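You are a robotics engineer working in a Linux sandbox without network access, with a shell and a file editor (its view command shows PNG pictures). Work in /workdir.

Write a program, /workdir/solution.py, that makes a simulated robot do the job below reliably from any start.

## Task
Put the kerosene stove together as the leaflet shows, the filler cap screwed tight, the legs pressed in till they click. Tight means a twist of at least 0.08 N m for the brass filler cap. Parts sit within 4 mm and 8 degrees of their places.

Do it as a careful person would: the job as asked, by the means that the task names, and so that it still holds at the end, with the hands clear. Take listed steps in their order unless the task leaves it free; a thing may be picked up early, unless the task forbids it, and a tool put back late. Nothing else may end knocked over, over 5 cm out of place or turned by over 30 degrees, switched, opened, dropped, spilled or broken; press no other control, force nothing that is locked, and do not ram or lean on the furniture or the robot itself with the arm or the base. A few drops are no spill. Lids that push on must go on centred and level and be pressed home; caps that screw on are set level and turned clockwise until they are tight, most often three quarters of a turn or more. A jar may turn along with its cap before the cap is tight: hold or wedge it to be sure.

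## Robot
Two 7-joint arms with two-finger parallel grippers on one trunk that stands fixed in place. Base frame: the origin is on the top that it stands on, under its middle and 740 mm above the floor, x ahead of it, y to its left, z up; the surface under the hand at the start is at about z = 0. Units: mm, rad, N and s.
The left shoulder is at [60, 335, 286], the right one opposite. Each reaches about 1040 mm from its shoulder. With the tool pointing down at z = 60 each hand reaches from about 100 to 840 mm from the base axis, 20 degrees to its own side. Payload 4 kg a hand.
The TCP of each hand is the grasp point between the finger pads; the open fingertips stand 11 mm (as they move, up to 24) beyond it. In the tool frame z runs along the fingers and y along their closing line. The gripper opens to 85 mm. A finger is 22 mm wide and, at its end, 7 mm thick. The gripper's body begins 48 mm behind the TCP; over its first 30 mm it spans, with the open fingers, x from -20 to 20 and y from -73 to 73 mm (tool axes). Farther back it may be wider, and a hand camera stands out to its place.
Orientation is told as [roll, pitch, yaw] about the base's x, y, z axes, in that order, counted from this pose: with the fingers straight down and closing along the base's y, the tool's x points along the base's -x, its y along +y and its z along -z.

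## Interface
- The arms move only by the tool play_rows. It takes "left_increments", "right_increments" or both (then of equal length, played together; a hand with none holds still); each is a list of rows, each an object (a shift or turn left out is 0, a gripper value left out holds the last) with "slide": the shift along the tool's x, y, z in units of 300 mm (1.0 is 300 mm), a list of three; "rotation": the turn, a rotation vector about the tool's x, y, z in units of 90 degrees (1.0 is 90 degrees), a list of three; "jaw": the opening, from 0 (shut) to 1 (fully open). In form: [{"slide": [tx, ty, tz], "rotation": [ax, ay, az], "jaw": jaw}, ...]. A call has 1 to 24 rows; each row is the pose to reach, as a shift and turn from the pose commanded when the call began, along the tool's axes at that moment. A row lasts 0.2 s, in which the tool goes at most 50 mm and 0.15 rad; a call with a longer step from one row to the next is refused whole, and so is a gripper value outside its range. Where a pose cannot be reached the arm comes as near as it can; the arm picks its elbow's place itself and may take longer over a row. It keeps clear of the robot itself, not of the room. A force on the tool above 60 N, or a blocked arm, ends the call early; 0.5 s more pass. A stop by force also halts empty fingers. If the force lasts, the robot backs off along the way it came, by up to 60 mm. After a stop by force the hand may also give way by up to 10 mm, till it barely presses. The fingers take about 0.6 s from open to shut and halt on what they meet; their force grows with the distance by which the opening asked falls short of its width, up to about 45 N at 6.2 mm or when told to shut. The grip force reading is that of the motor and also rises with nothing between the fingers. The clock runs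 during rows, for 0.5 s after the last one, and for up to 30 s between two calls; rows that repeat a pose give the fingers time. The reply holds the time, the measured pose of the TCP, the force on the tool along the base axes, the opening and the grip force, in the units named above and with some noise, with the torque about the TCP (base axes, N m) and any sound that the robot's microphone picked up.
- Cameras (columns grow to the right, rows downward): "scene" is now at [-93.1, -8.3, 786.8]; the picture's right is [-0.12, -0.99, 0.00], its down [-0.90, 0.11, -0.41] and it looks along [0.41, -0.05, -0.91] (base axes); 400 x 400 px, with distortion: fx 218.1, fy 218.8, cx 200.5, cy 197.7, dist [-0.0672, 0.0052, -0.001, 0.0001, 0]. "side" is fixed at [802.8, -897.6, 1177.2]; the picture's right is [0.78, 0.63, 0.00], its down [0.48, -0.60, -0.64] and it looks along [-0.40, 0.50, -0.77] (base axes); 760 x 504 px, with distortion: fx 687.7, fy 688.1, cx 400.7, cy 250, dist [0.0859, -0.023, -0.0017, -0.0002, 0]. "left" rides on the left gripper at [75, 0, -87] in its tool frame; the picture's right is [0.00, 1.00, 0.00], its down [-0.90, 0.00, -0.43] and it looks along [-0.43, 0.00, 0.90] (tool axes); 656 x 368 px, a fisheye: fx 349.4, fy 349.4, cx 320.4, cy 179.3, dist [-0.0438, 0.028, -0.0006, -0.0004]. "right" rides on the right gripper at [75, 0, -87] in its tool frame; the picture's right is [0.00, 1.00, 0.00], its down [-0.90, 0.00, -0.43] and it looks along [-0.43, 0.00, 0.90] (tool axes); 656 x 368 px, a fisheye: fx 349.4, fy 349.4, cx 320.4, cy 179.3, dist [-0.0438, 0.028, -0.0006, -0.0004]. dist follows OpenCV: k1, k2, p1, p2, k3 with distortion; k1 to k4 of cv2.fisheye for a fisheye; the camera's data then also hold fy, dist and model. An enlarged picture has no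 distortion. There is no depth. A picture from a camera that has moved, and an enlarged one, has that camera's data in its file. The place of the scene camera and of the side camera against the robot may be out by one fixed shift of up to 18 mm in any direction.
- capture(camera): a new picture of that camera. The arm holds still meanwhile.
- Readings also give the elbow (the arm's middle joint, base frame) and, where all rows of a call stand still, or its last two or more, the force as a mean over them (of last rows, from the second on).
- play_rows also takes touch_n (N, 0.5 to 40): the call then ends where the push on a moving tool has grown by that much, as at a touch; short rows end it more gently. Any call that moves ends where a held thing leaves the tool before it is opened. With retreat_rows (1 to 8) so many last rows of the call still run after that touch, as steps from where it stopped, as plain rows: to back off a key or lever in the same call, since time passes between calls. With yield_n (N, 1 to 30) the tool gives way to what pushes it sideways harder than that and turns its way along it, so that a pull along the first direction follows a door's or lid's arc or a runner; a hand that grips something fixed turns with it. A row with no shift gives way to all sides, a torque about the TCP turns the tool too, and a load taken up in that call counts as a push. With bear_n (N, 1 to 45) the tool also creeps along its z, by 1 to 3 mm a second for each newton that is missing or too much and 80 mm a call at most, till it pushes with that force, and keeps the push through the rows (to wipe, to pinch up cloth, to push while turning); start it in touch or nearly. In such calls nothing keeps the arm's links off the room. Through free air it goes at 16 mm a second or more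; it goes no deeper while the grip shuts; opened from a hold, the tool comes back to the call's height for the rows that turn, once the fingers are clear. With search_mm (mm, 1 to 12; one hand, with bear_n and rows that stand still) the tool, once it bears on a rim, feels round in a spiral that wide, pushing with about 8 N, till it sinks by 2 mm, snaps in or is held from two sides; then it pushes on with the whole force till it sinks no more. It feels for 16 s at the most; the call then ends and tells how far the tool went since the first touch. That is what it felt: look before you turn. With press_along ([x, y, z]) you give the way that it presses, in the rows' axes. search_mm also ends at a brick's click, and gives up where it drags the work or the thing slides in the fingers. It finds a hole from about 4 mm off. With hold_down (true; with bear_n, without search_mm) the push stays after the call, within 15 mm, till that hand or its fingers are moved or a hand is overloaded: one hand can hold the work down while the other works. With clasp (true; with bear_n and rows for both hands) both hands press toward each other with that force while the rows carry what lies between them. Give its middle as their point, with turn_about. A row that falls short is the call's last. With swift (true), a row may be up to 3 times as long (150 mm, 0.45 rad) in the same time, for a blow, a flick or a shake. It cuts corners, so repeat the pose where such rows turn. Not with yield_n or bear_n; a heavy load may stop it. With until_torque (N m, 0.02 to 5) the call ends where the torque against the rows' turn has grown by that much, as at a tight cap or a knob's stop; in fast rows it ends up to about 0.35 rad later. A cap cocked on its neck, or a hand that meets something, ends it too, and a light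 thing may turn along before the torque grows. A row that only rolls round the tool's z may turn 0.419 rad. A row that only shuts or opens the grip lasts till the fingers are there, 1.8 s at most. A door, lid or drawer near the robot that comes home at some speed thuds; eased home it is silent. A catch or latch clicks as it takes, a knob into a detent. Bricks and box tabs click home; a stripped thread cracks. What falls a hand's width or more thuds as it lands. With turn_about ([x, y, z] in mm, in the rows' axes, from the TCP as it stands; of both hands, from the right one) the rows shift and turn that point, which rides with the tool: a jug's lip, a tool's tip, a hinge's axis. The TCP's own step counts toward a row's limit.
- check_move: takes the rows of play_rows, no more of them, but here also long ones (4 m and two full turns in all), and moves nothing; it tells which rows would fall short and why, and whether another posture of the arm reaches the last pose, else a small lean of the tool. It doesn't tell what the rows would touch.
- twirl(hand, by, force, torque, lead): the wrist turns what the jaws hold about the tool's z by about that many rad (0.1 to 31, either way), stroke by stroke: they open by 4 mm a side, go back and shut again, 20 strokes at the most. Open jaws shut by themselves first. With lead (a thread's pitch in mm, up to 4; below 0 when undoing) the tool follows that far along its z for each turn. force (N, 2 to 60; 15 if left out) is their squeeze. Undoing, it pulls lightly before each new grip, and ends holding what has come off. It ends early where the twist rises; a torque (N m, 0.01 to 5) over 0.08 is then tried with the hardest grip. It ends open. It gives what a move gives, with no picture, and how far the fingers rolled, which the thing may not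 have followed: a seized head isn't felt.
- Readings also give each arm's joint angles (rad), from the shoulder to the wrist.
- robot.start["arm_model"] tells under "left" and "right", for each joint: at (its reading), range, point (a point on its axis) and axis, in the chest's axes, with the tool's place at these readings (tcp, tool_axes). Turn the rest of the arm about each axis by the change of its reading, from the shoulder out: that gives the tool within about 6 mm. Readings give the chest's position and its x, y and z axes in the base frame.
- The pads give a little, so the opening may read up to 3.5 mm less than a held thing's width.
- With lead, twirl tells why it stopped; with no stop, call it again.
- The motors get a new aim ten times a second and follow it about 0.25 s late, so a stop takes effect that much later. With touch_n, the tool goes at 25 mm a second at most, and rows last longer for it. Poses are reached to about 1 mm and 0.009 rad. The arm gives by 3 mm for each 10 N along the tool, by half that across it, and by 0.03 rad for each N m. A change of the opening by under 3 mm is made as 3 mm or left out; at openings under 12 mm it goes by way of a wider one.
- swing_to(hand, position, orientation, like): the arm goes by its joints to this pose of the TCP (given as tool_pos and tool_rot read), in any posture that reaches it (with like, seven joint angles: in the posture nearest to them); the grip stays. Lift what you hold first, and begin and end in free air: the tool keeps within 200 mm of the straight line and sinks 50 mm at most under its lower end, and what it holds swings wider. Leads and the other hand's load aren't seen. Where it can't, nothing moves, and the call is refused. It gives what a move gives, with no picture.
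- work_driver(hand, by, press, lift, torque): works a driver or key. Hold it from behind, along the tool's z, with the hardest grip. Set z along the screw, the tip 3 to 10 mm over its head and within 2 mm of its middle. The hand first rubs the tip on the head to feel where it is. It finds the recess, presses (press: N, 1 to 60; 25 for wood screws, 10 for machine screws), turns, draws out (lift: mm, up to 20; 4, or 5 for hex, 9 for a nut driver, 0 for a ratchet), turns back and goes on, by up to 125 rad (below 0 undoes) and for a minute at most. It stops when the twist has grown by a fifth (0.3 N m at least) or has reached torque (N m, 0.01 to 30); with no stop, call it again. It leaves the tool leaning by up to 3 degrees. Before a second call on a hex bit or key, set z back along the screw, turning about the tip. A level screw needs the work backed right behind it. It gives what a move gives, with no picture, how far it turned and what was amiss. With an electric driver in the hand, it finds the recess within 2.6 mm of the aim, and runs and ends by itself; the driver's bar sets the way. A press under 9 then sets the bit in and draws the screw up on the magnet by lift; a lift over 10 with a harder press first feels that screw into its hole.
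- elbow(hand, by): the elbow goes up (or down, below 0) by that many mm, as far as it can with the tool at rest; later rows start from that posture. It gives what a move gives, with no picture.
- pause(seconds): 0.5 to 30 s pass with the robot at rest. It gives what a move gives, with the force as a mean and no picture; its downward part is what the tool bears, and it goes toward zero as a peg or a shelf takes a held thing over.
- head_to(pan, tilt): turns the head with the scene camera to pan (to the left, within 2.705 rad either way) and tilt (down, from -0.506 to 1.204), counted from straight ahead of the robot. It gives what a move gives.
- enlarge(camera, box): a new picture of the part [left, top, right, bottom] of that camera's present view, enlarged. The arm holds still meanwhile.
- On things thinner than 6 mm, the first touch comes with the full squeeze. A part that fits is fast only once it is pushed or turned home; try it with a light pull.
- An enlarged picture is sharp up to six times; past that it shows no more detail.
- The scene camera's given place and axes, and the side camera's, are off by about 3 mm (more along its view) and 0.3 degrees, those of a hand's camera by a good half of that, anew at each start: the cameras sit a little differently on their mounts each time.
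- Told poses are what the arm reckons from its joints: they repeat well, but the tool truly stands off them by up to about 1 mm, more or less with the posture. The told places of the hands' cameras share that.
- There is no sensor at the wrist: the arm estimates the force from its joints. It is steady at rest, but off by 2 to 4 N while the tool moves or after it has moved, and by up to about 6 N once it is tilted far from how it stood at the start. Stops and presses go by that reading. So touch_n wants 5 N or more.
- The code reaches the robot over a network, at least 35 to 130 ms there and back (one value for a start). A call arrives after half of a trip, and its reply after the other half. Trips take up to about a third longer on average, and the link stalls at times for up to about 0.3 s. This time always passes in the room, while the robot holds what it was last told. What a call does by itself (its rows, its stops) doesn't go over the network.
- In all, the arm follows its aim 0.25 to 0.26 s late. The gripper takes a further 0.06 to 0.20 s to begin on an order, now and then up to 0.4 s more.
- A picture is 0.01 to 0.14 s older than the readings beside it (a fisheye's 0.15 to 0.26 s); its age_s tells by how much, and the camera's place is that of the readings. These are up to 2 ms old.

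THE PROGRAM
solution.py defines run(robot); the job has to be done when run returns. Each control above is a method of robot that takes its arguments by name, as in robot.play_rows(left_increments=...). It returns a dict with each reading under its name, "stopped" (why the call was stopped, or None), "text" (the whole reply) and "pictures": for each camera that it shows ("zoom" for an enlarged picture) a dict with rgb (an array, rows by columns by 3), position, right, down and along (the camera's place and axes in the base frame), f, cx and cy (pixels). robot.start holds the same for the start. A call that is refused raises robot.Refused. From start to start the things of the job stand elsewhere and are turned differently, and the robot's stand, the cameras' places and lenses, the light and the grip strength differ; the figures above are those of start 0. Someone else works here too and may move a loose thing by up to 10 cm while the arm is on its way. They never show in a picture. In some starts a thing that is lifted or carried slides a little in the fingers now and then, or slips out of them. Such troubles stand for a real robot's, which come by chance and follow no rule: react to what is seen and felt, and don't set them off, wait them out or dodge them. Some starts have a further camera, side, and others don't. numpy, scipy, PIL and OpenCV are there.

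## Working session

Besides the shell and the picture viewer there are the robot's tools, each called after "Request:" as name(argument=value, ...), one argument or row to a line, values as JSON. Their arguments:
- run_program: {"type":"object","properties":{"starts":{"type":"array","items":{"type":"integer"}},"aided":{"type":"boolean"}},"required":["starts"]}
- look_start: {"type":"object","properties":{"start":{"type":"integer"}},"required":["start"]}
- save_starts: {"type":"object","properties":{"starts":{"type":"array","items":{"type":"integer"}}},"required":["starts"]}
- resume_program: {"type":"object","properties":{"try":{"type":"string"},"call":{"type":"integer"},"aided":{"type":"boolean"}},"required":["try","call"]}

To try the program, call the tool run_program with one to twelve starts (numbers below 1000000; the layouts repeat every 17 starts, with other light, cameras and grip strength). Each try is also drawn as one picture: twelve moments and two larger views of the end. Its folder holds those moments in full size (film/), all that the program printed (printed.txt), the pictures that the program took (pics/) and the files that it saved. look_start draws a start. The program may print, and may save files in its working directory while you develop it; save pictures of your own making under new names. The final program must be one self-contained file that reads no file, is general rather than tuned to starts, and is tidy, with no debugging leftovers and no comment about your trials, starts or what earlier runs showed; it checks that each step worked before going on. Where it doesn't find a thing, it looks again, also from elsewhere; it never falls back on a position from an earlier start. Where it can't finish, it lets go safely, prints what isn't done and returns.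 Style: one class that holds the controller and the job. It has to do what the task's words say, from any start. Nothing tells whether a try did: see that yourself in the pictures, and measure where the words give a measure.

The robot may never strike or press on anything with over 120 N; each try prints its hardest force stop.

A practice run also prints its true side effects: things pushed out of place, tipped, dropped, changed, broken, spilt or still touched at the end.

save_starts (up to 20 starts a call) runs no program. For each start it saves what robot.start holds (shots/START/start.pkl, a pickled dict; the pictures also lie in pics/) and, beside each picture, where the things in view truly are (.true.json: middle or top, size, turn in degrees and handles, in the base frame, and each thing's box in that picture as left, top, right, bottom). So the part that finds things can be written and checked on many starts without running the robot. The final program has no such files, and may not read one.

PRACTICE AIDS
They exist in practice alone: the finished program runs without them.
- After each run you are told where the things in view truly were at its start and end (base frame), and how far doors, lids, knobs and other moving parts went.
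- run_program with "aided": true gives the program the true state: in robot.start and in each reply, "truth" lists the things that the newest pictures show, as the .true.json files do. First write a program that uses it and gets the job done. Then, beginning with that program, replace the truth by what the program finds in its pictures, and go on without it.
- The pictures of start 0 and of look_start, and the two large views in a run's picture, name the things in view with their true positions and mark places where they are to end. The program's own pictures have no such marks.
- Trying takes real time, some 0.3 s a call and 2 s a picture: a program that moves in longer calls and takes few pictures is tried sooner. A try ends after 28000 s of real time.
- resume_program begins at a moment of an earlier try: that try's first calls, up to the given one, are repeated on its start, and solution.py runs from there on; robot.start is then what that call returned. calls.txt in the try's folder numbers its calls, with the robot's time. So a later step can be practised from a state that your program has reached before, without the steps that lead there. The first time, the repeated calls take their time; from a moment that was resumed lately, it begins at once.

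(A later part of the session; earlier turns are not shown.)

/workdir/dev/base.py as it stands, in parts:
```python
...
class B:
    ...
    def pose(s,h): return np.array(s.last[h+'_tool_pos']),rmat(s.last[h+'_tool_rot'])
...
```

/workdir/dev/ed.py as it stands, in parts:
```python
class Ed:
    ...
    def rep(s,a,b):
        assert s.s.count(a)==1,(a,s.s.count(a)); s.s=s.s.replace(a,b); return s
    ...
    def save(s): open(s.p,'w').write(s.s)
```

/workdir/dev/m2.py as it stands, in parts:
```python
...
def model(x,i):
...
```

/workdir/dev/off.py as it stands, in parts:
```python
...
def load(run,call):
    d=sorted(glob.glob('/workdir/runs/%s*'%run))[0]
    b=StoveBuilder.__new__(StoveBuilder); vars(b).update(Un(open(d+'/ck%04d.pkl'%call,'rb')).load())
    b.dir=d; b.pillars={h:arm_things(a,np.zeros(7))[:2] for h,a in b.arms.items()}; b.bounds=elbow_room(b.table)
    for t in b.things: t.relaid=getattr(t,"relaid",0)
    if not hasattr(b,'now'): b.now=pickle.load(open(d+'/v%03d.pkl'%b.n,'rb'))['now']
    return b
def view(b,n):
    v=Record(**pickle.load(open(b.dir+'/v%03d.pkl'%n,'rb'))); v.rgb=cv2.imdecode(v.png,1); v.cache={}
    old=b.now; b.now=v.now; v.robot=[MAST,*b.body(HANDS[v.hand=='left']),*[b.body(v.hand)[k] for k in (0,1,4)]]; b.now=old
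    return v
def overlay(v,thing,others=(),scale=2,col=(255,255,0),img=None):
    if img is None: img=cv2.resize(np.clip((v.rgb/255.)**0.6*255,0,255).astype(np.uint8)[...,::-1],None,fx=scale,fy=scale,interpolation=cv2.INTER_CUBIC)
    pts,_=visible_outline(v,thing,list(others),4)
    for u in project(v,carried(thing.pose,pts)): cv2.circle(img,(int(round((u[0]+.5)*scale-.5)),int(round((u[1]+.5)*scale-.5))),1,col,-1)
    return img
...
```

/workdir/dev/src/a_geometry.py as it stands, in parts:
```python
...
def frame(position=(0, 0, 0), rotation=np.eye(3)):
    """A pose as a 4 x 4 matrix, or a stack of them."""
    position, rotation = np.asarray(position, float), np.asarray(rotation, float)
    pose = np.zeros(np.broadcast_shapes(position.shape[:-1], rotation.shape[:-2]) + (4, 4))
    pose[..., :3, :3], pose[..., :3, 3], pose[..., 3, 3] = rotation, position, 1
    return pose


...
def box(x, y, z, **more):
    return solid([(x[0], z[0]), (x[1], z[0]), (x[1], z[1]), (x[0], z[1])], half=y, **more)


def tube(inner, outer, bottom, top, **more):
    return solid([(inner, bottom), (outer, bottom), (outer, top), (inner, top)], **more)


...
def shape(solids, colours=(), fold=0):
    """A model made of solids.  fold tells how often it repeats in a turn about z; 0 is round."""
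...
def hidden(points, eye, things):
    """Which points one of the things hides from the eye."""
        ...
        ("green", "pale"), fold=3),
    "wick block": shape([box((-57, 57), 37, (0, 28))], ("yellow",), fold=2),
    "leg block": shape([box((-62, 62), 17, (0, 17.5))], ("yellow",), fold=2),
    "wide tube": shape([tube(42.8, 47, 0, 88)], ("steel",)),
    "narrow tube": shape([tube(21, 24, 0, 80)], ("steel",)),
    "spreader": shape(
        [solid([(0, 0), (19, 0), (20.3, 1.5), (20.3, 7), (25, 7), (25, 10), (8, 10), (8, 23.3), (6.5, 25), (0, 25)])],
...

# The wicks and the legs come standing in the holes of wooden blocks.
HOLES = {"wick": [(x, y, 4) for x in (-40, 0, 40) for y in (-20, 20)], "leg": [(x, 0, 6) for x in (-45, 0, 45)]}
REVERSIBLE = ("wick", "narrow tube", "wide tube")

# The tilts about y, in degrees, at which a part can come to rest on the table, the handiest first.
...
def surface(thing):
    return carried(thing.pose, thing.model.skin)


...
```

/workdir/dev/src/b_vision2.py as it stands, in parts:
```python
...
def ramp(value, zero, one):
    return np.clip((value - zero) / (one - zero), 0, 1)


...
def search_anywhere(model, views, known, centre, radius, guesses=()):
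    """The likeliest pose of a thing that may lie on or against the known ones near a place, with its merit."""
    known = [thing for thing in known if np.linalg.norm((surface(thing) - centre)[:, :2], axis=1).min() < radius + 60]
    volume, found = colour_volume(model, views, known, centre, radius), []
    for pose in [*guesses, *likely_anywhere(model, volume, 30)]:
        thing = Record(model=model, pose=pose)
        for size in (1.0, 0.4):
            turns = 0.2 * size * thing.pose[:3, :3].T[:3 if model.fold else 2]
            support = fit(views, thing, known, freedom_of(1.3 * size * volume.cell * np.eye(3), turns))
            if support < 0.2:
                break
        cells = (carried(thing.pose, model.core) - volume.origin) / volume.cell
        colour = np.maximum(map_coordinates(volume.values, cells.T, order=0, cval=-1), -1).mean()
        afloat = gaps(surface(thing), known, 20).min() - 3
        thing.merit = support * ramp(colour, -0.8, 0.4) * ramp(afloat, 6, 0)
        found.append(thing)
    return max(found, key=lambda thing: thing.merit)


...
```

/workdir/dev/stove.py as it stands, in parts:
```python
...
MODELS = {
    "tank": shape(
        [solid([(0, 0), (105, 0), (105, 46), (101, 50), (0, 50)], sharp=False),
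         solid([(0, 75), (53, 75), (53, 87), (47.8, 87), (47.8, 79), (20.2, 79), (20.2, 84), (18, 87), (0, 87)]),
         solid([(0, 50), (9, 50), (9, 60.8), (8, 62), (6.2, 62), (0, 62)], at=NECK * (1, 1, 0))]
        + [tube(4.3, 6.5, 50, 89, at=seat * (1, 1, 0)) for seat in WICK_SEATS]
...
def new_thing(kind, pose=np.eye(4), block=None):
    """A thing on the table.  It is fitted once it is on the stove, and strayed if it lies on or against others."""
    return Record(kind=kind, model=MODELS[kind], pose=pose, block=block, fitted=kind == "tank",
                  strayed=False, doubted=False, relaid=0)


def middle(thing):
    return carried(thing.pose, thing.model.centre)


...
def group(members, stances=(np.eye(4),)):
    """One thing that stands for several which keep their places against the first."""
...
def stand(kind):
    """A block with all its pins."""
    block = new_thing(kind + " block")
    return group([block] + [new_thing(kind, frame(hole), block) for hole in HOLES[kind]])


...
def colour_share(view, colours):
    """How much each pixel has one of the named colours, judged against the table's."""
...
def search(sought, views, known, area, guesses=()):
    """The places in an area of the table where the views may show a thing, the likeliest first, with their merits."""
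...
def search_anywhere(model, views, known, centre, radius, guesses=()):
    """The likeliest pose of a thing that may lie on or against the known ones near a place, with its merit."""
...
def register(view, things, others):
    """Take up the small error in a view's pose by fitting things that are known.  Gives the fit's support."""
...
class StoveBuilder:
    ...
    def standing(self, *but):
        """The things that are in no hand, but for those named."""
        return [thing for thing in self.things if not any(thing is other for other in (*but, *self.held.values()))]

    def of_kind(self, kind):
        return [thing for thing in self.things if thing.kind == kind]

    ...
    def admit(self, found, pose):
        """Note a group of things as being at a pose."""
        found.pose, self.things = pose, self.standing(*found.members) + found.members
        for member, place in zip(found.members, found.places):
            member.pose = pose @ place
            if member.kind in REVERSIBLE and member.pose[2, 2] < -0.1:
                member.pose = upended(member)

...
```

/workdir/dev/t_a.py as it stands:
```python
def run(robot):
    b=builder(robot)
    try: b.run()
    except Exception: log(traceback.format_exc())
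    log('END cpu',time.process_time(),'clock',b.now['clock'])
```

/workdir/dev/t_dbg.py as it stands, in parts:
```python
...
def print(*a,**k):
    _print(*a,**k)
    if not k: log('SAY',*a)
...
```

View /tmp/m.png

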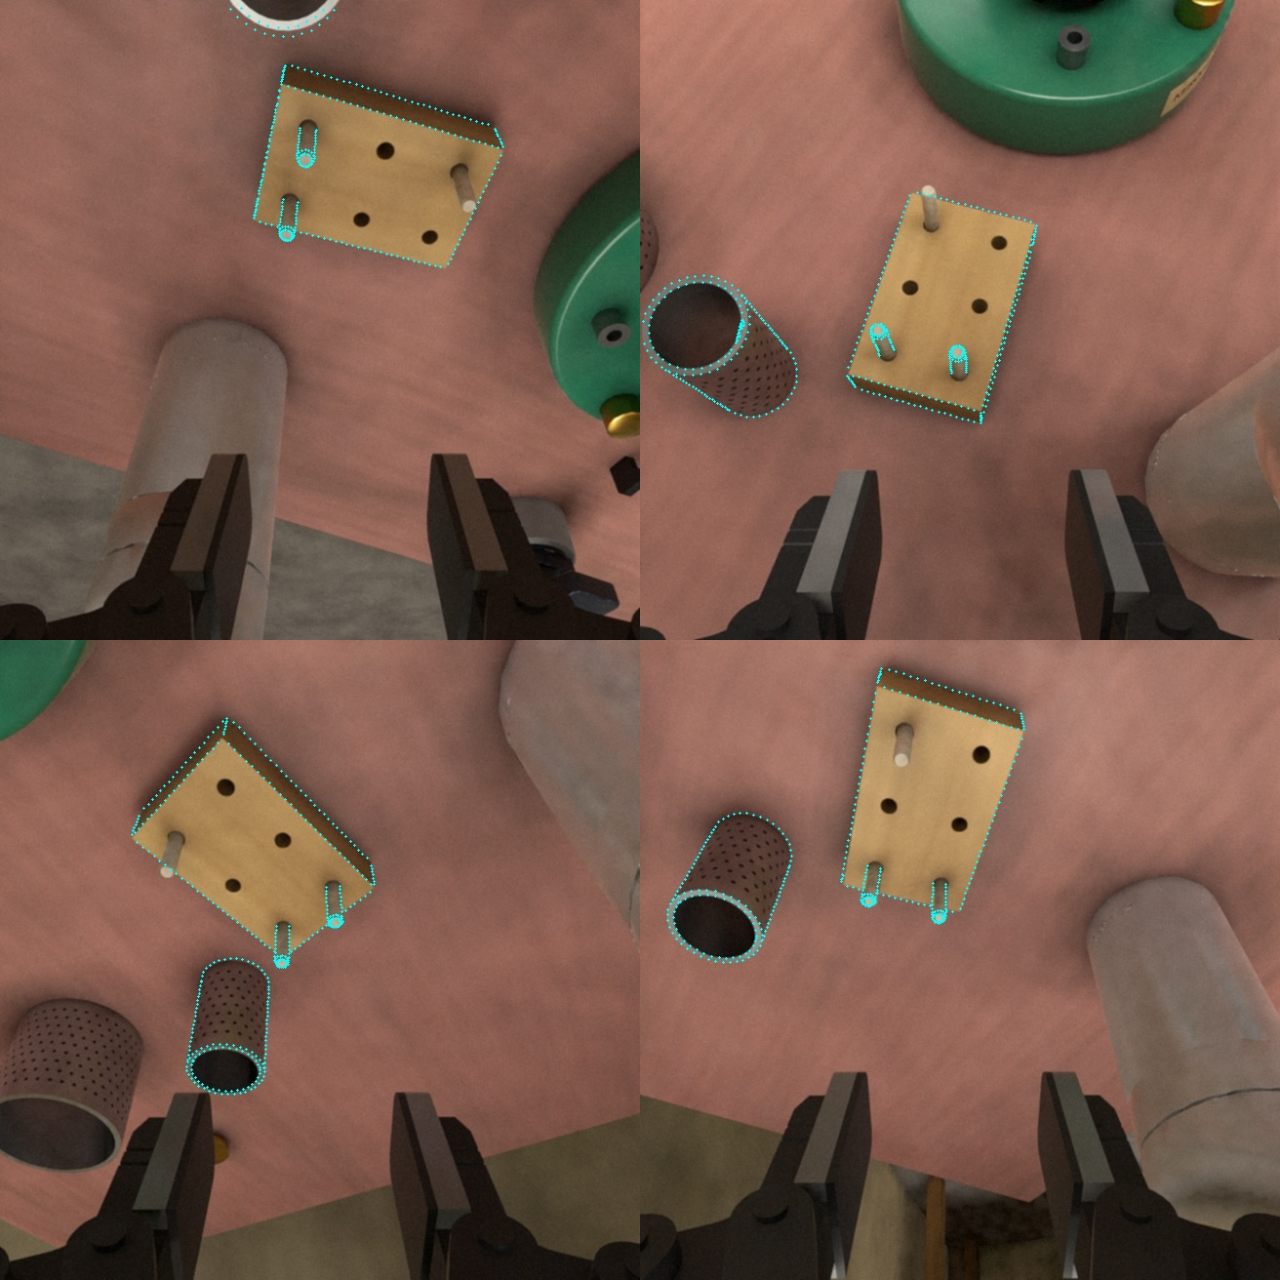

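```bash
cd /workdir/dev; cat > x1.py <<'E'
from off import *
b=load('024_start4',335)
vs=[view(b,n) for n in (80,81,82,83)]
ims=[]
for v in vs[:2]:
    row=[v.rgb[...,::-1]]+[np.repeat((colour_share(v,c)*255).astype(np.uint8)[...,None],3,2) for c in (('pale',),('steel',))]
    ims.append(np.hstack([cv2.resize(r,(450,450)) for r in row]))
cv2.imwrite('/tmp/m.png',np.vstack(ims))
sought=b.lost[-1]; print(sought.kind,[s.kind for s in b.lost])
b.things=b.standing(*sought.members)
near=middle(sought); radius=115+sought.model.size/4
around=[t for t in b.things if t.kind!='leaflet' and np.linalg.norm((middle(t)-near)[:2])<radius+30]
for v in vs: print(register(v,around,b.standing(*around)))
for cols in (('pale',),('steel',)):
    MODELS['wick'].colours=cols
    r=search_anywhere(sought.model,vs,b.things,near,radius,sought.guesses); print(cols,r.merit,middle(r),r.pose[:3,2])
E
python3 x1.py; grep -h -E "search wick " /workdir/runs/0[12]*/log.txt | grep -v block | cut -c1-170 | head -30
```

```text
wick ['rest', 'rest', 'wick']
0.5988643949683735
0.44417463858043355
0.5286673924184829
0.49617680321353796
('pale',) 0.39602571725845337 [325.11 392.05  29.25] [-0.41 -0.08  0.91]
('steel',) 0.24952596426010132 [302.23 392.71  35.69] [ 0.02  0.04 -1.  ]
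search wick stand  [(0.24, 0.93, [168.0, 135.0, 31.0]), (0.15, 0.77, [148.0, 156.0, 31.0]), (0.05, 0.82, [146.0, 132.0, 31.0])]
search wick stand ZOOM [(0.21, 1.0, [167.0, 135.0, 31.0]), (0.09, 1.0, [188.0, 154.0, 31.0]), (0.05, 1.0, [167.0, 130.0, 31.0])]
search wick stand  [(0.21, 0.92, [168.0, 135.0, 31.0]), (0.12, 0.82, [148.0, 156.0, 31.0]), (0.05, 0.65, [127.0, 136.0, 31.0])]
search wick stand ZOOM [(0.21, 1.0, [167.0, 135.0, 31.0]), (0.21, 1.0, [167.0, 135.0, 31.0]), (0.12, 0.98, [148.0, 155.0, 31.0])]
search wick stand  [(0.18, 1.0, [343.0, 215.0, 31.0]), (0.07, 1.0, [360.0, 238.0, 31.0]), (0.05, 0.82, [332.0, 250.0, 31.0])]
search wick stand ZOOM [(0.26, 1.0, [343.0, 216.0, 31.0]), (0.25, 1.0, [343.0, 216.0, 31.0]), (0.11, 1.0, [343.0, 210.0, 31.0])]
search wick stand  [(0.06, 1.0, [721.0, -47.0, 31.0]), (0.05, 1.0, [707.0, -87.0, 31.0]), (0.05, 1.0, [730.0, -72.0, 31.0])]
search wick stand  [(0.14, 0.58, [253.0, 295.0, 31.0]), (0.13, 0.62, [253.0, 303.0, 31.0]), (0.09, 0.63, [238.0, 281.0, 31.0])]
search wick stand ZOOM [(0.26, 0.92, [245.0, 316.0, 31.0]), (0.21, 0.67, [260.0, 342.0, 31.0]), (0.14, 0.7, [270.0, 303.0, 31.0])]
search wick stand  [(0.07, 0.85, [632.0, -516.0, 31.0]), (0.06, 0.88, [633.0, -514.0, 31.0]), (0.06, 0.88, [610.0, -524.0, 31.0])]
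search wick stand ZOOM [(0.07, 0.82, [630.0, -544.0, 31.0]), (0.05, 0.98, [597.0, -516.0, 31.0]), (0.05, 0.88, [624.0, -541.0, 31.0])]
search wick stand  [(0.27, 1.0, [369.0, 158.0, 31.0]), (0.14, 0.97, [368.0, 117.0, 31.0]), (0.13, 1.0, [348.0, 137.0, 31.0])]
search wick stand ZOOM [(0.27, 1.0, [368.0, 156.0, 31.0]), (0.27, 1.0, [368.0, 156.0, 31.0]), (0.27, 1.0, [368.0, 156.0, 31.0])]
search wick stand  [(0.06, 1.0, [723.0, -48.0, 31.0]), (0.06, 1.0, [724.0, -49.0, 31.0]), (0.06, 1.0, [732.0, -73.0, 31.0])]
search wick stand  [(0.06, 0.58, [239.0, 284.0, 31.0]), (0.06, 0.6, [243.0, 313.0, 31.0]), (0.06, 0.85, [225.0, 303.0, 31.0])]
search wick stand  [(0.24, 0.88, [244.0, 320.0, 31.0]), (0.15, 0.67, [221.0, 335.0, 31.0]), (0.14, 0.77, [230.0, 296.0, 31.0])]
search wick stand ZOOM [(0.25, 1.0, [244.0, 320.0, 31.0]), (0.25, 1.0, [244.0, 320.0, 31.0]), (0.16, 0.92, [220.0, 335.0, 31.0])]
search wick stand  [(0.1, 0.82, [646.0, -526.0, 31.0]), (0.07, 0.88, [629.0, -532.0, 31.0]), (0.07, 0.9, [603.0, -524.0, 31.0])]
search wick stand ZOOM [(0.07, 0.98, [608.0, -519.0, 31.0]), (0.05, 0.83, [647.0, -543.0, 31.0]), (0.05, 0.92, [643.0, -528.0, 31.0])]
search wick stand ZOOM [(0.07, 0.98, [609.0, -524.0, 31.0]), (0.06, 0.87, [648.0, -531.0, 31.0]), (0.05, 0.85, [677.0, -530.0, 31.0])]
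search wick stand  [(0.28, 1.0, [369.0, 157.0, 31.0]), (0.14, 1.0, [348.0, 137.0, 31.0]), (0.08, 1.0, [368.0, 156.0, 31.0])]
search wick stand ZOOM [(0.27, 1.0, [367.0, 156.0, 31.0]), (0.27, 1.0, [367.0, 156.0, 31.0]), (0.12, 1.0, [347.0, 137.0, 31.0])]
search wick stand  [(0.11, 0.67, [704.0, -494.0, 31.0]), (0.11, 0.58, [723.0, -494.0, 31.0]), (0.11, 0.65, [733.0, -491.0, 31.0])]
search wick stand  [(0.07, 0.87, [687.0, -19.0, 31.0]), (0.07, 1.0, [611.0, -52.0, 31.0]), (0.07, 1.0, [686.0, -19.0, 31.0])]
search wick stand ZOOM [(0.06, 1.0, [680.0, -24.0, 31.0]), (0.05, 1.0, [721.0, -7.0, 31.0]), (0.05, 0.87, [736.0, -1.0, 31.0])]
search wick stand ZOOM [(0.06, 1.0, [643.0, -40.0, 31.0]), (0.06, 1.0, [607.0, -54.0, 31.0]), (0.06, 1.0, [613.0, -52.0, 31.0])]
search wick stand  [(0.25, 1.0, [285.0, 262.0, 31.0]), (0.25, 1.0, [285.0, 261.0, 31.0]), (0.13, 1.0, [271.0, 225.0, 31.0])]
search wick stand ZOOM [(0.26, 1.0, [284.0, 261.0, 31.0]), (0.26, 1.0, [284.0, 261.0, 31.0]), (0.14, 1.0, [270.0, 223.0, 31.0])]
search wick stand  [(0.08, 0.85, [633.0, -514.0, 31.0]), (0.06, 0.88, [635.0, -517.0, 31.0]), (0.06, 0.88, [609.0, -524.0, 31.0])]
search wick stand ZOOM [(0.07, 0.83, [650.0, -533.0, 31.0]), (0.05, 0.98, [592.0, -513.0, 31.0]), (0.04, 0.9, [607.0, -535.0, 31.0])]
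```

View /tmp/m.png

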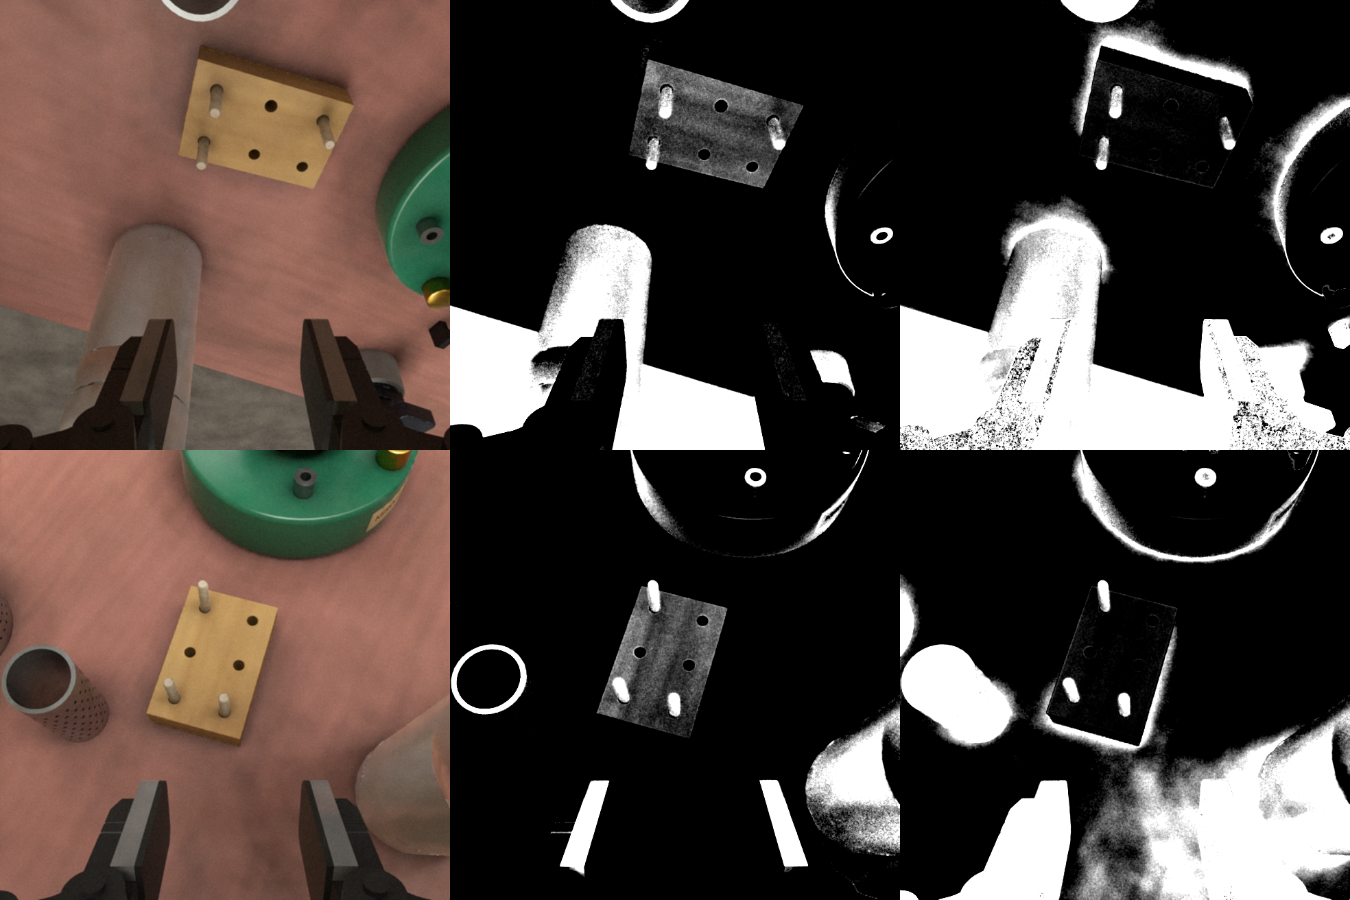

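```bash
cd /workdir/dev; sed -n '1,/^MODELS/p' src/a_geometry.py; cat ed.py
```

```text
"""Put the kerosene stove together as its leaflet shows.

The parts are found by fitting models of their shapes to the pictures of the hand cameras.
Grasps and paths are planned against the same models.  Units are mm, rad and N.
"""
from functools import lru_cache
from types import SimpleNamespace as Record

import cv2
import numpy as np
from scipy.ndimage import map_coordinates, uniform_filter
from scipy.spatial import cKDTree
from scipy.spatial.transform import Rotation

X, Y, Z = np.eye(3)
DOWN = np.diag([-1.0, 1.0, -1.0])
HANDS = ("left", "right")
OTHER = dict(zip(HANDS, HANDS[::-1]))
DEG = np.pi / 180
SURE = 0.2  # the merit from which a thing counts as found
FINEST = 0.22  # mm to a pixel; the models are no truer than that


# ---------------------------------------------------------------- poses

def turn(axis, angle):
    """The rotation about an axis by an angle, or one for each of many angles."""
    angle = np.asarray(angle, float)
    matrices = Rotation.from_rotvec(angle.reshape(-1, 1) * axis).as_matrix()
    return matrices.reshape(angle.shape + (3, 3))


def frame(position=(0, 0, 0), rotation=np.eye(3)):
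    """A pose as a 4 x 4 matrix, or a stack of them."""
    position, rotation = np.asarray(position, float), np.asarray(rotation, float)
    pose = np.zeros(np.broadcast_shapes(position.shape[:-1], rotation.shape[:-2]) + (4, 4))
    pose[..., :3, :3], pose[..., :3, 3], pose[..., 3, 3] = rotation, position, 1
    return pose


def inverse(pose):
    return np.linalg.inv(pose)


def carried(pose, points):
    """Points of a pose's frame, told in the frame around it."""
    points = np.asarray(points, float)
    if points.ndim == 1:
        return pose[..., :3, :3] @ points + pose[..., :3, 3]
    return points @ np.swapaxes(pose[..., :3, :3], -1, -2) + pose[..., None, :3, 3]


def shifted(pose, shift):
    return frame(shift) @ pose


def twisted(pose, twist, pivot):
    """A pose shifted by twist[:3] and turned about the pivot by the vector twist[3:]."""
    rotation = Rotation.from_rotvec(twist[..., 3:]).as_matrix()
    return frame(pivot + twist[..., :3] - rotation @ pivot, rotation) @ pose


def angle_between(a, b):
    return np.arccos(np.clip(np.dot(a, b) / np.linalg.norm(a) / np.linalg.norm(b), -1, 1))


def unit(vector):
    return vector / np.linalg.norm(vector)


def polar(radius, angle, z=0.0):
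    return np.array([radius * np.cos(angle), radius * np.sin(angle), z])


# ---------------------------------------------------------------- shapes

def solid(polygon, half=None, at=(0, 0, 0), yaw=0.0, cut=False, sharp=True):
    """A polygon in (x, z), turned about z or, with half, drawn out that far each way along y.

    A cut is taken out of the solids before it.  Only sharp solids have edges worth fitting.
    """
    polygon = np.array(polygon, float)
    outlines = [polygon] if half else [polygon, polygon * (-1, 1)]
    low, high = np.vstack(outlines).min(0), np.vstack(outlines).max(0)
    cell = max(0.2, (high - low).max() / 400)
    origin = low - 12
    columns, rows = np.ceil((high + 12 - origin) / cell).astype(int)
    mask = np.zeros((rows, columns), np.uint8)
    for outline in outlines:
        cv2.fillPoly(mask, [np.round((outline - origin) / cell * 16).astype(np.int32)], 1, shift=4)
    field = cell * (cv2.distanceTransform(1 - mask, cv2.DIST_L2, 5)
                    - np.maximum(cv2.distanceTransform(mask, cv2.DIST_L2, 5) - 1, 0))
    depth = half or high[0]
    pose = frame(at, turn(Z, yaw))
    corners = [(x, y, z) for x in (low[0], high[0]) for y in (-depth, depth) for z in (low[1], high[1])]
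    return Record(polygon=polygon, half=half, pose=pose, back=inverse(pose), cut=cut, sharp=sharp,
                  field=field, origin=origin, cell=cell, corners=carried(pose, corners))


def box(x, y, z, **more):
    return solid([(x[0], z[0]), (x[1], z[0]), (x[1], z[1]), (x[0], z[1])], half=y, **more)


def tube(inner, outer, bottom, top, **more):
    return solid([(inner, bottom), (outer, bottom), (outer, top), (inner, top)], **more)


def solid_distance(part, points):
    x, y, z = np.moveaxis(carried(part.back, points), -1, 0)
    u = ((x if part.half else np.hypot(x, y)) - part.origin[0]) / part.cell
    v = (z - part.origin[1]) / part.cell
    column = np.clip(u + 0.5, 0, part.field.shape[1] - 1).astype(int)
    row = np.clip(v + 0.5, 0, part.field.shape[0] - 1).astype(int)
    beyond = np.maximum(np.hypot(u - column, v - row) - 1, 0) * part.cell
    flat = part.field[row, column] + beyond
    if not part.half:
        return flat
    side = np.abs(y) - part.half
    return np.where((flat > 0) & (side > 0), np.hypot(flat, side), np.maximum(flat, side))


def distance(model, points):
    """How far points of a model's frame lie outside it; below zero inside."""
    result = np.full(len(points), np.inf)
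    for part in model.solids:
        found = solid_distance(part, points)
        result = np.maximum(result, -found) if part.cut else np.minimum(result, found)
    return result


def skin(model, spacing):
    """For each solid of a model, points about that far apart on its surface."""
    patches = []
    for part in model.solids:
        if part.cut:
            continue
        lines = []
        for a, b in zip(part.polygon, np.roll(part.polygon, -1, 0)):
            for x, z in np.linspace(a, b, int(np.linalg.norm(b - a) / spacing) + 1, endpoint=False):
                if part.half:
                    across = np.linspace(-part.half, part.half, int(2 * part.half / spacing) + 2)
                    line = [(x, y, z) for y in across]
                else:
                    around = np.linspace(0, 2 * np.pi, int(2 * np.pi * x / spacing) + 4, endpoint=False)
                    line = [polar(x, angle, z) for angle in around]
                lines += line
        patches.append(carried(part.pose, lines))
    return patches


def shape(solids, colours=(), fold=0):
    """A model made of solids.  fold tells how often it repeats in a turn about z; 0 is round."""
    corners = np.vstack([part.corners for part in solids if not part.cut])
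    low, high = corners.min(0), corners.max(0)
    model = Record(solids=solids, colours=colours, fold=fold, low=low, high=high,
                   centre=(low + high) / 2, size=(high - low).max(), radius=np.linalg.norm(high - low) / 2)
    model.patches = skin(model, max(4.0, model.size / 20))
    model.skin = np.vstack(model.patches)
    if colours:
        rim = 4 + model.size / 20
        points = np.random.default_rng(0).uniform(low - 2 * rim, high + 2 * rim, (20000, 3))
        away = distance(model, points)
        model.core = points[away < 0][:60]
        model.halo = points[(away > rim) & (away < 2 * rim) & (points[:, 2] > 0)][:60]
    return model


def joined(members, colours=(), fold=1):
    """One model for several, each given with its pose."""
    solids = [Record(**{**vars(part), "pose": pose @ part.pose, "back": inverse(pose @ part.pose),
                        "corners": carried(pose, part.corners)})
              for model, pose in members for part in model.solids]
    return shape(solids, colours, fold)


def resting(model, rotation):
    """The pose of a model that is turned so and set on the table."""
    return frame(-Z * (model.skin @ rotation.T)[:, 2].min(), rotation)


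def spins(model):
    """The turns about its z that leave a model as it is."""
    return frame(rotation=turn(Z, np.linspace(0, 2 * np.pi, model.fold or 24, endpoint=False)))


def sole(model):
    """Points on the underside of a model."""
    points = model.skin[model.skin[:, 2] < 1.6]
    return points[::len(points) // 40 + 1]


def outline(model, eye, spacing):
    """Points on the edges and contours of a model as seen from the eye, and their directions."""
    points, directions = [], []
    for part in model.solids:
        if not part.sharp:
            continue
        lines, arcs = [], []
        ex, ey, ez = carried(part.back, eye)
        for (x0, z0), (x1, z1) in zip(part.polygon, np.roll(part.polygon, -1, 0)):
            if part.half:
                h = part.half
                lines += [((x0, -h, z0), (x0, h, z0)), ((x0, h, z0), (x1, h, z1)), ((x0, -h, z0), (x1, -h, z1))]
                continue
            if x0 > 0:
                count = int(np.clip(2 * np.pi * x0 / spacing, 16, 72))
                angle = np.linspace(0, 2 * np.pi, count, endpoint=False)
                c, s = np.cos(angle), np.sin(angle)
                arcs.append((np.stack([x0 * c, x0 * s, z0 + 0 * c], 1), np.stack([-s, c, 0 * c], 1)))
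            if abs(z1 - z0) > 3 and x0 > 0:
                cosine = (x0 + (x1 - x0) * (ez - z0) / (z1 - z0)) / (np.hypot(ex, ey) + 1e-6)
                for sign in (1, -1) if abs(cosine) < 1 else ():
                    angle = np.arctan2(ey, ex) + sign * np.arccos(cosine)
                    lines.append((polar(x0, angle, z0), polar(x1, angle, z1)))
        for a, b in np.array(lines).reshape(-1, 2, 3):
            length = np.linalg.norm(b - a)
            count = int(min(length / spacing + 0.5, 40))
            along = (np.arange(count)[:, None] + 1) / (count + 1)
            arcs.append((a + along * (b - a), np.tile((b - a) / length, (count, 1))))
        points += [carried(part.pose, p) for p, _ in arcs]
        directions += [d @ part.pose[:3, :3].T for _, d in arcs]
    return np.vstack(points), np.vstack(directions)


def hidden(points, eye, things):
    """Which points one of the things hides from the eye."""
    result = np.zeros(len(points), bool)
    for thing in things:
        model, back = thing.model, inverse(thing.pose)
        start = carried(back, points)
        ray = carried(back, eye) - start
        length = np.linalg.norm(ray, axis=1)
        ray = ray / length[:, None] + 1e-9
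        bounds = np.stack([(model.low - start) / ray, (model.high - start) / ray])
        gone, end = np.maximum(bounds.min(0).max(1), 0.5), np.minimum(bounds.max(0).min(1), length - 25)
        active = np.flatnonzero((gone < end) & ~result)
        while len(active):
            away = distance(model, start[active] + gone[active, None] * ray[active])
            result[active[away < -0.35]] = True
            gone[active] += np.maximum(0.8 * away, 1.0)
            active = active[(away >= -0.35) & (gone[active] < end[active])]
    return result


def box_distance(model, points):
    """A quick lower bound of how far points of a model's frame lie outside it."""
    x, y, z = (np.abs(points - model.centre) - (model.high - model.centre)).T
    return np.maximum(np.maximum(x, y), z)


def gaps(points, things, reach):
    """For each point, the distance to the table or the nearest thing, counted up to reach."""
    result = np.minimum(points[:, 2], reach)
    for thing in things:
        local = carried(inverse(thing.pose), points)
        near = box_distance(thing.model, local) < result
        result[near] = np.minimum(result[near], distance(thing.model, local[near]))
    return result


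def gap(points, things, radius=0.0, reach=60.0):
    """The least distance from balls at the points to the things, counted up to reach."""
    radius = np.broadcast_to(radius, points.shape[:-1]).ravel()
    points, least = points.reshape(-1, 3), reach
    low, high = points.min(0) - radius.max(), points.max(0) + radius.max()
    for thing in things:
        centre = middle(thing)
        if np.linalg.norm(centre - np.clip(centre, low, high)) < thing.model.radius + max(least, 0):
            local = carried(inverse(thing.pose), points)
            near = box_distance(thing.model, local) - radius < least
            if near.any():
                least = min(least, (distance(thing.model, local[near]) - radius[near]).min())
    return least


# ---------------------------------------------------------------- the stove and the robot

WICK_SEATS = [polar(34, (30 + 60 * k) * DEG, 50) for k in range(6)]
LEG_SEATS = [polar(75, 120 * k * DEG, 52) for k in range(3)]
NECK = polar(86, np.pi, 62)
TRAY_FLOOR = 79.0
POCKETS = [frame(polar(70.7, (60 + 120 * k) * DEG, 6), turn(Z, (60 + 120 * k) * DEG)) for k in range(3)]

MODELS = {
class Ed:
    def __init__(s,p): s.p='/workdir/dev/src/'+p; s.s=open(s.p).read()
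    def rep(s,a,b):
        assert s.s.count(a)==1,(a,s.s.count(a)); s.s=s.s.replace(a,b); return s
    def span(s,a,b,new):
        assert s.s.count(a)==1,(a,s.s.count(a)); i=s.s.index(a); j=s.s.index(b,i+1); s.s=s.s[:i]+new+s.s[j:]; return s
    def save(s): open(s.p,'w').write(s.s)
```

```bash
cd /workdir/dev; cp -r src src_024; cat > e1.py <<'E'
from ed import Ed
g=Ed('a_geometry.py')
g.rep('''POCKETS = [frame''','''
# The wicks and the legs come standing in the holes of wooden blocks.
HOLES = {"wick": [np.array((x, y, 4)) for x in (-40, 0, 40) for y in (-20, 20)], "leg": [np.array((x, 0, 6)) for x in (-45, 0, 45)]}
POCKETS = [frame''') if False else None
g.rep('''for k in range(3)]

MODELS''','''for k in range(3)]

# The wicks and the legs come standing in the holes of wooden blocks.
HOLES = {"wick": [(x, y, 4) for x in (-40, 0, 40) for y in (-20, 20)], "leg": [(x, 0, 6) for x in (-45, 0, 45)]}

MODELS''')
g.rep('''# The wicks and the legs come standing in the holes of wooden blocks.
HOLES = {"wick": [(x, y, 4) for x in (-40, 0, 40) for y in (-20, 20)], "leg": [(x, 0, 6) for x in (-45, 0, 45)]}
REVERSIBLE''','REVERSIBLE')
g.rep('''    "wick block": shape([box((-57, 57), 37, (0, 28))], ("yellow",), fold=2),
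    "leg block": shape([box((-62, 62), 17, (0, 17.5))], ("yellow",), fold=2),
''','''    "wick block": shape(
        [box((-57, 57), 37, (0, 28))] + [tube(0, 4.3, 0, 24, at=hole, cut=True) for hole in HOLES["wick"]], ("yellow",), fold=2),
    "leg block": shape(
        [box((-62, 62), 17, (0, 17.5))] + [tube(0, 4.3, 0, 11.5, at=hole, cut=True) for hole in HOLES["leg"]], ("yellow",), fold=2),
''')
g.save()
v=Ed('b_vision2.py')
v.rep('''        thing.merit = support * ramp(colour, -0.8, 0.4) * ramp(afloat, 6, 0)
''','''        shown = np.mean([~hidden(surface(thing), view.pose[:3, 3], known) for view in views])
        thing.merit = support * ramp(colour, -0.8, 0.4) * ramp(afloat, 6, 0) * ramp(shown, 0.05, 0.25)
        thing.shown = shown
''')
v.save()
E
python3 e1.py; ./build.sh t_dbg.py t_a.py
cat > x1.py <<'E'
from off import *
for run,ck,ns in (('024_start4',335,(80,81,82,83)),):
    b=load(run,ck)
    vs=[view(b,n) for n in ns]
    sought=b.lost[-1]; print(sought.kind,[s.kind for s in b.lost])
    b.things=b.standing(*sought.members)
    near=middle(sought); radius=115+sought.model.size/4
    around=[t for t in b.things if t.kind!='leaflet' and np.linalg.norm((middle(t)-near)[:2])<radius+30]
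    for v in vs: print(register(v,around,b.standing(*around)))
    r=search_anywhere(sought.model,vs,b.things,near,radius,sought.guesses); print(r.merit,r.shown,middle(r),r.pose[:3,2])
    blk=b.of_kind('wick block')[0]
    r=search_anywhere(sought.model,vs,b.things,near,radius,[blk.pose@frame(h) for h in HOLES['wick']]); print(r.merit,r.shown,middle(r),r.pose[:3,2])
    cv2.imwrite('/tmp/m.png',overlay(vs[3],blk,b.standing(blk),scale=2))
E
python3 x1.py; ls /workdir/shots/4 /workdir/shots/4/pics; head -c 700 /workdir/shots/4/pics/000_scene.true.json
```

```text
wick ['rest', 'rest', 'wick']
0.6245801541725887
0.4954757777617808
0.5611202675470461
0.5178052142132286
0.48591864109039307 0.7054347826086956 [273.67 284.46  33.41] [0.01 0.01 1.  ]
0.48591864109039307 0.7054347826086956 [273.67 284.46  33.41] [0.01 0.01 1.  ]
/workdir/shots/4:
pics
start.pkl

/workdir/shots/4/pics:
000_left.json
000_left.png
000_left.true.json
000_right.json
000_right.png
000_right.true.json
000_scene.json
000_scene.png
000_scene.true.json
000_side.json
000_side.png
000_side.true.json
{"time_s": 0.0, "things": [{"name": "stiff wick", "centre": [219.0, 353.0, 33.0], "size": [8.0, 8.0, 58.0], "yaw": -76.0, "tilt": 0, "foot_top_z": [4.0, 62.0]}, {"name": "stiff wick", "centre": [257.0, 363.0, 33.0], "size": [8.0, 8.0, 58.0], "yaw": -76.0, "tilt": 0, "foot_top_z": [4.0, 62.0]}, {"name": "stiff wick", "centre": [228.0, 314.0, 33.0], "size": [8.0, 8.0, 58.0], "yaw": -76.0, "tilt": 0, "foot_top_z": [4.0, 62.0]}, {"name": "stiff wick", "centre": [267.0, 324.0, 33.0], "size": [8.0, 8.0, 58.0], "yaw": -76.0, "tilt": 0, "foot_top_z": [4.0, 62.0]}, {"name": "stiff wick", "centre": [238.0, 276.0, 33.0], "size": [8.0, 8.0, 58.0], "yaw": -76.0, "tilt": 0, "foot_top_z": [4.0, 62.0]}, {"n
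```

View /tmp/m.png

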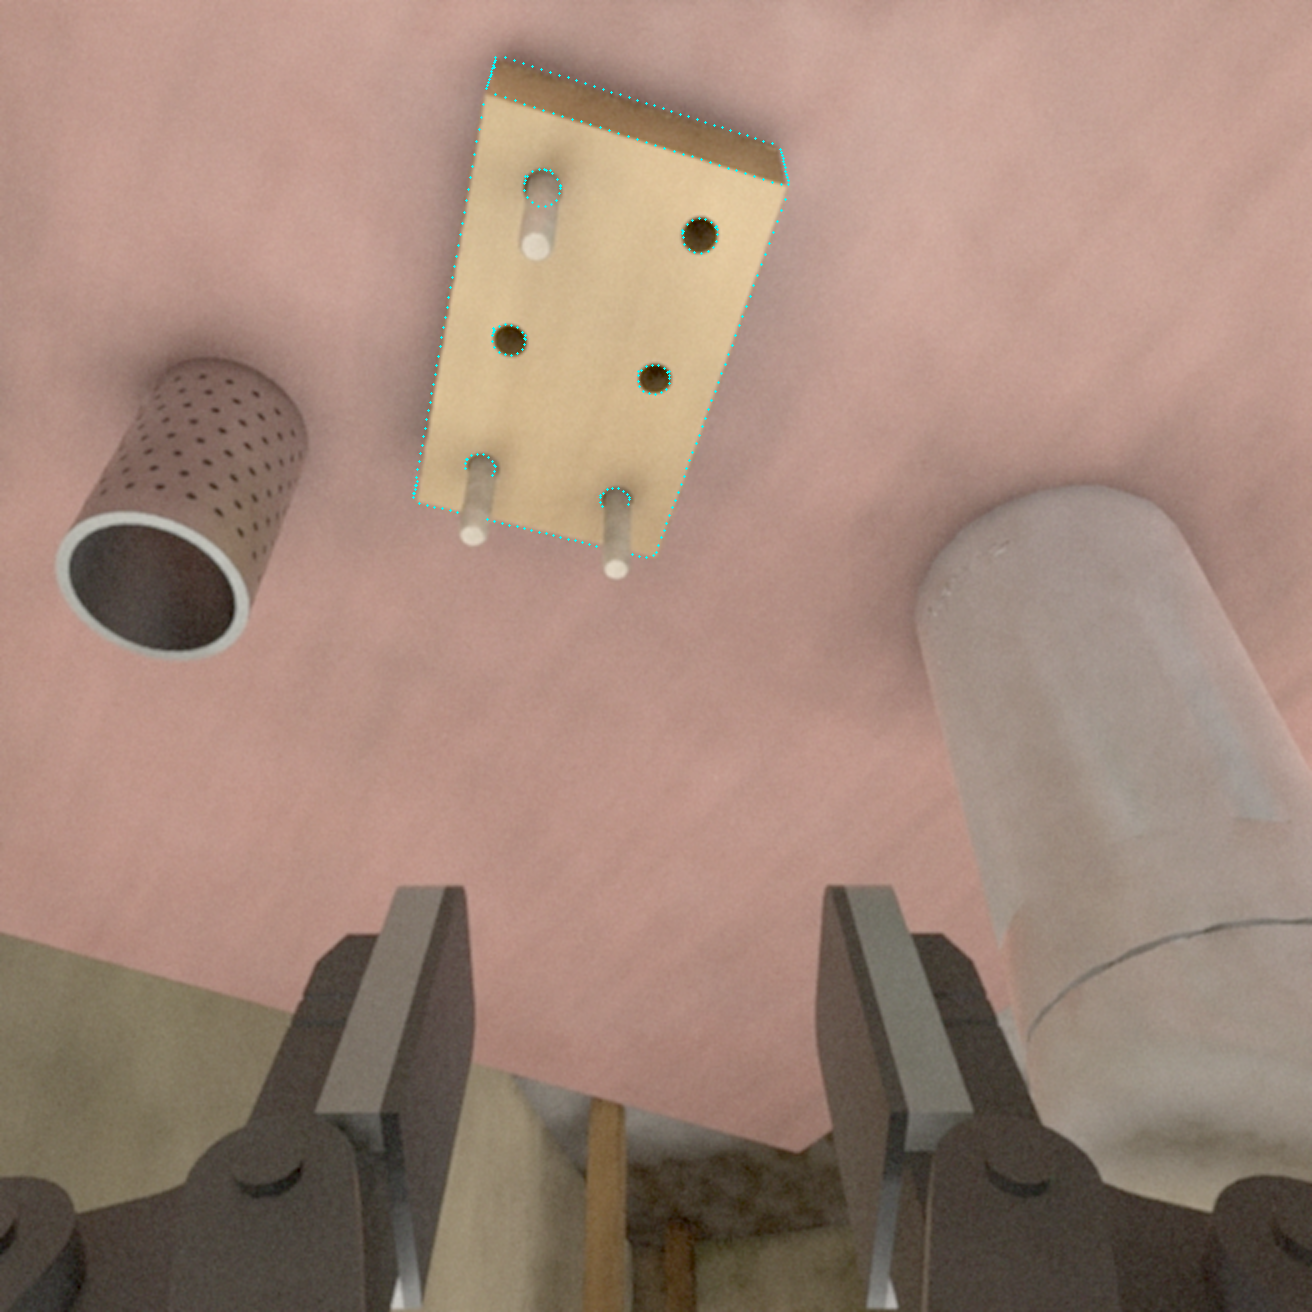

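```bash
cd /workdir/dev; cat > x2.py <<'E'
from off import *
import json,os
NAME={'wide tube':'wide','narrow tube':'narrow','spreader':'spreader','cap':'cap','rest':'rest','ring':'ring','wick block':'wick','leg block':'leg'}
for run in sys.argv[1:]:
    d='/workdir/runs/'+run; st=int(run.split('start')[1])%17
    ck=sorted(glob.glob(d+'/ck*.pkl'))[0]; b=load(run,int(ck[-8:-4])); old=b.things
    tr=[t for f in glob.glob('/workdir/shots/%d/pics/*.true.json'%st) for t in json.load(open(f))['things']]
    vs=[view(b,n) for n in range(1,b.n+1)]; vs=[v for v in vs if v.fisheye is not None][:9]
    b.things=[]; out=[]; t0=time.process_time()
    for s in [group([new_thing('leaflet')]),stand('leg'),group([new_thing('tank')]),group([new_thing('ring')]),stand('wick')]+[group([new_thing(k)]) for k in ("wide tube", "narrow tube", "spreader", "cap", "rest", "rest", "rest")]:
        r=search(s,vs,b.things,b.table)
        if s.kind in('leaflet','tank'): pts=[middle(t) for t in old if t.kind==s.kind]
        else: pts=[np.array(t['centre']) for t in tr if NAME[s.kind] in t['name']]
        if s.kind=='wick block': pts=[np.mean(pts,0)]
        if s.kind=='leg block':
            p=np.unique(np.array(pts),axis=0); pts=list(p) if len(p)<3 else [p.mean(0)]
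        ok=[min(np.linalg.norm((middle(g)-p)[:2]) for p in pts)<14 for g in r]
        good=next((g for g,o in zip(r,ok) if o),None); bad=next((g for g,o in zip(r,ok) if not o),None)
        out.append('%s %s/%s%s'%(s.kind[:6],'%.2f'%good.merit if good else '-','%.2f'%bad.merit if bad else '-','' if ok and ok[0] else '!!'))
        if good: b.admit(s,good.pose)
    print(run,len(vs),'%.0fs'%(time.process_time()-t0),' | '.join(out),flush=True)
E
(python3 x2.py 024_start4 024_start12 024_start9 024_start11 024_start13 024_start6 022_start8 > /tmp/a.txt &  python3 x2.py 023_start0 023_start2 023_start3 023_start7 020_start1 020_start5 020_start10 > /tmp/b.txt; wait); cat /tmp/a.txt /tmp/b.txt
```

```text
024_start4 9 25s leafle 0.23/0.07 | leg bl 0.32/0.03 | tank 0.26/- | ring 0.37/- | wick b 0.28/0.11 | wide t 0.23/- | narrow -/-!! | spread 0.34/0.14 | cap 0.51/0.23 | rest 0.57/- | rest 0.50/0.20 | rest 0.39/0.20
024_start12 9 41s leafle 0.24/0.05 | leg bl 0.20/0.05 | tank 0.21/- | ring 0.28/- | wick b 0.15/0.05 | wide t 0.22/0.01 | narrow -/0.11!! | spread 0.26/0.12 | cap 0.27/0.05 | rest 0.29/0.12 | rest 0.26/0.12 | rest 0.21/0.13
024_start9 7 23s leafle 0.20/0.15 | leg bl 0.33/0.04 | tank 0.27/- | ring 0.35/- | wick b 0.26/0.11 | wide t 0.24/0.04 | narrow 0.35/0.05 | spread 0.39/0.10 | cap 0.51/0.13 | rest 0.49/0.25 | rest 0.45/0.25 | rest -/0.25!!
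024_start11 3 9s leafle 0.25/0.13 | leg bl 0.30/0.05 | tank 0.31/0.07 | ring 0.37/- | wick b 0.18/0.03 | wide t 0.20/0.01 | narrow 0.32/- | spread 0.46/0.13 | cap 0.39/0.10 | rest 0.48/- | rest 0.48/- | rest 0.46/0.14
024_start13 6 18s leafle -/0.13!! | leg bl 0.30/0.06 | tank 0.34/0.11 | ring 0.32/- | wick b 0.30/0.06 | wide t 0.27/0.04 | narrow 0.32/0.09 | spread 0.31/0.11 | cap 0.51/0.09 | rest 0.50/- | rest 0.46/0.11 | rest 0.40/0.11
024_start6 6 24s leafle 0.21/0.05 | leg bl 0.29/0.05 | tank 0.29/- | ring 0.38/- | wick b 0.26/0.19 | wide t 0.29/0.02 | narrow 0.34/0.06 | spread 0.40/- | cap 0.48/0.08 | rest 0.53/0.18 | rest -/0.18!! | rest -/0.18!!
022_start8 4 13s leafle -/0.06!! | leg bl -/0.03!! | tank 0.25/- | ring 0.33/0.03 | wick b -/0.05!! | wide t 0.29/0.07 | narrow 0.32/0.07 | spread 0.39/0.09 | cap 0.51/0.31 | rest 0.43/0.20 | rest 0.42/0.20 | rest -/0.27!!
023_start0 4 11s leafle 0.15/0.08 | leg bl 0.29/0.18 | tank 0.32/- | ring 0.40/- | wick b 0.27/0.13 | wide t 0.23/-0.01 | narrow 0.32/- | spread 0.34/0.13 | cap 0.54/0.08 | rest 0.54/- | rest 0.53/0.09 | rest 0.50/0.19
023_start2 4 13s leafle -/0.07!! | leg bl 0.34/0.04 | tank 0.32/- | ring 0.38/0.04 | wick b -/0.07!! | wide t 0.31/0.10 | narrow 0.32/- | spread 0.47/0.11 | cap 0.52/0.11 | rest 0.53/- | rest 0.49/- | rest 0.38/0.12
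023_start3 6 17s leafle 0.25/0.07 | leg bl 0.37/0.16 | tank 0.31/- | ring 0.33/- | wick b 0.29/- | wide t 0.29/- | narrow 0.49/- | spread 0.42/0.07 | cap 0.45/0.15 | rest 0.50/- | rest 0.46/- | rest 0.44/0.22
023_start7 7 23s leafle 0.28/0.16 | leg bl 0.28/0.14 | tank 0.25/- | ring 0.30/- | wick b 0.25/0.11 | wide t 0.26/- | narrow 0.31/- | spread 0.40/0.09 | cap 0.50/0.07 | rest 0.42/0.20 | rest 0.37/0.20 | rest 0.37/0.04
020_start1 4 12s leafle 0.24/0.12 | leg bl 0.31/0.14 | tank 0.28/- | ring 0.26/- | wick b 0.28/- | wide t 0.26/- | narrow 0.15/0.11 | spread 0.40/0.08 | cap 0.55/0.09 | rest 0.49/- | rest 0.47/0.09 | rest 0.44/0.15
020_start5 5 15s leafle 0.21/0.12 | leg bl 0.33/0.04 | tank 0.29/- | ring 0.37/- | wick b 0.24/0.11 | wide t 0.26/0.01 | narrow 0.26/- | spread 0.40/0.13 | cap 0.45/0.07 | rest 0.48/0.18 | rest 0.44/0.18 | rest 0.43/0.18
020_start10 7 22s leafle 0.23/0.08 | leg bl 0.34/0.03 | tank 0.23/- | ring 0.34/- | wick b 0.22/0.17 | wide t 0.28/- | narrow 0.31/- | spread 0.38/0.07 | cap 0.54/0.10 | rest 0.54/- | rest 0.54/0.19 | rest 0.50/0.22
```

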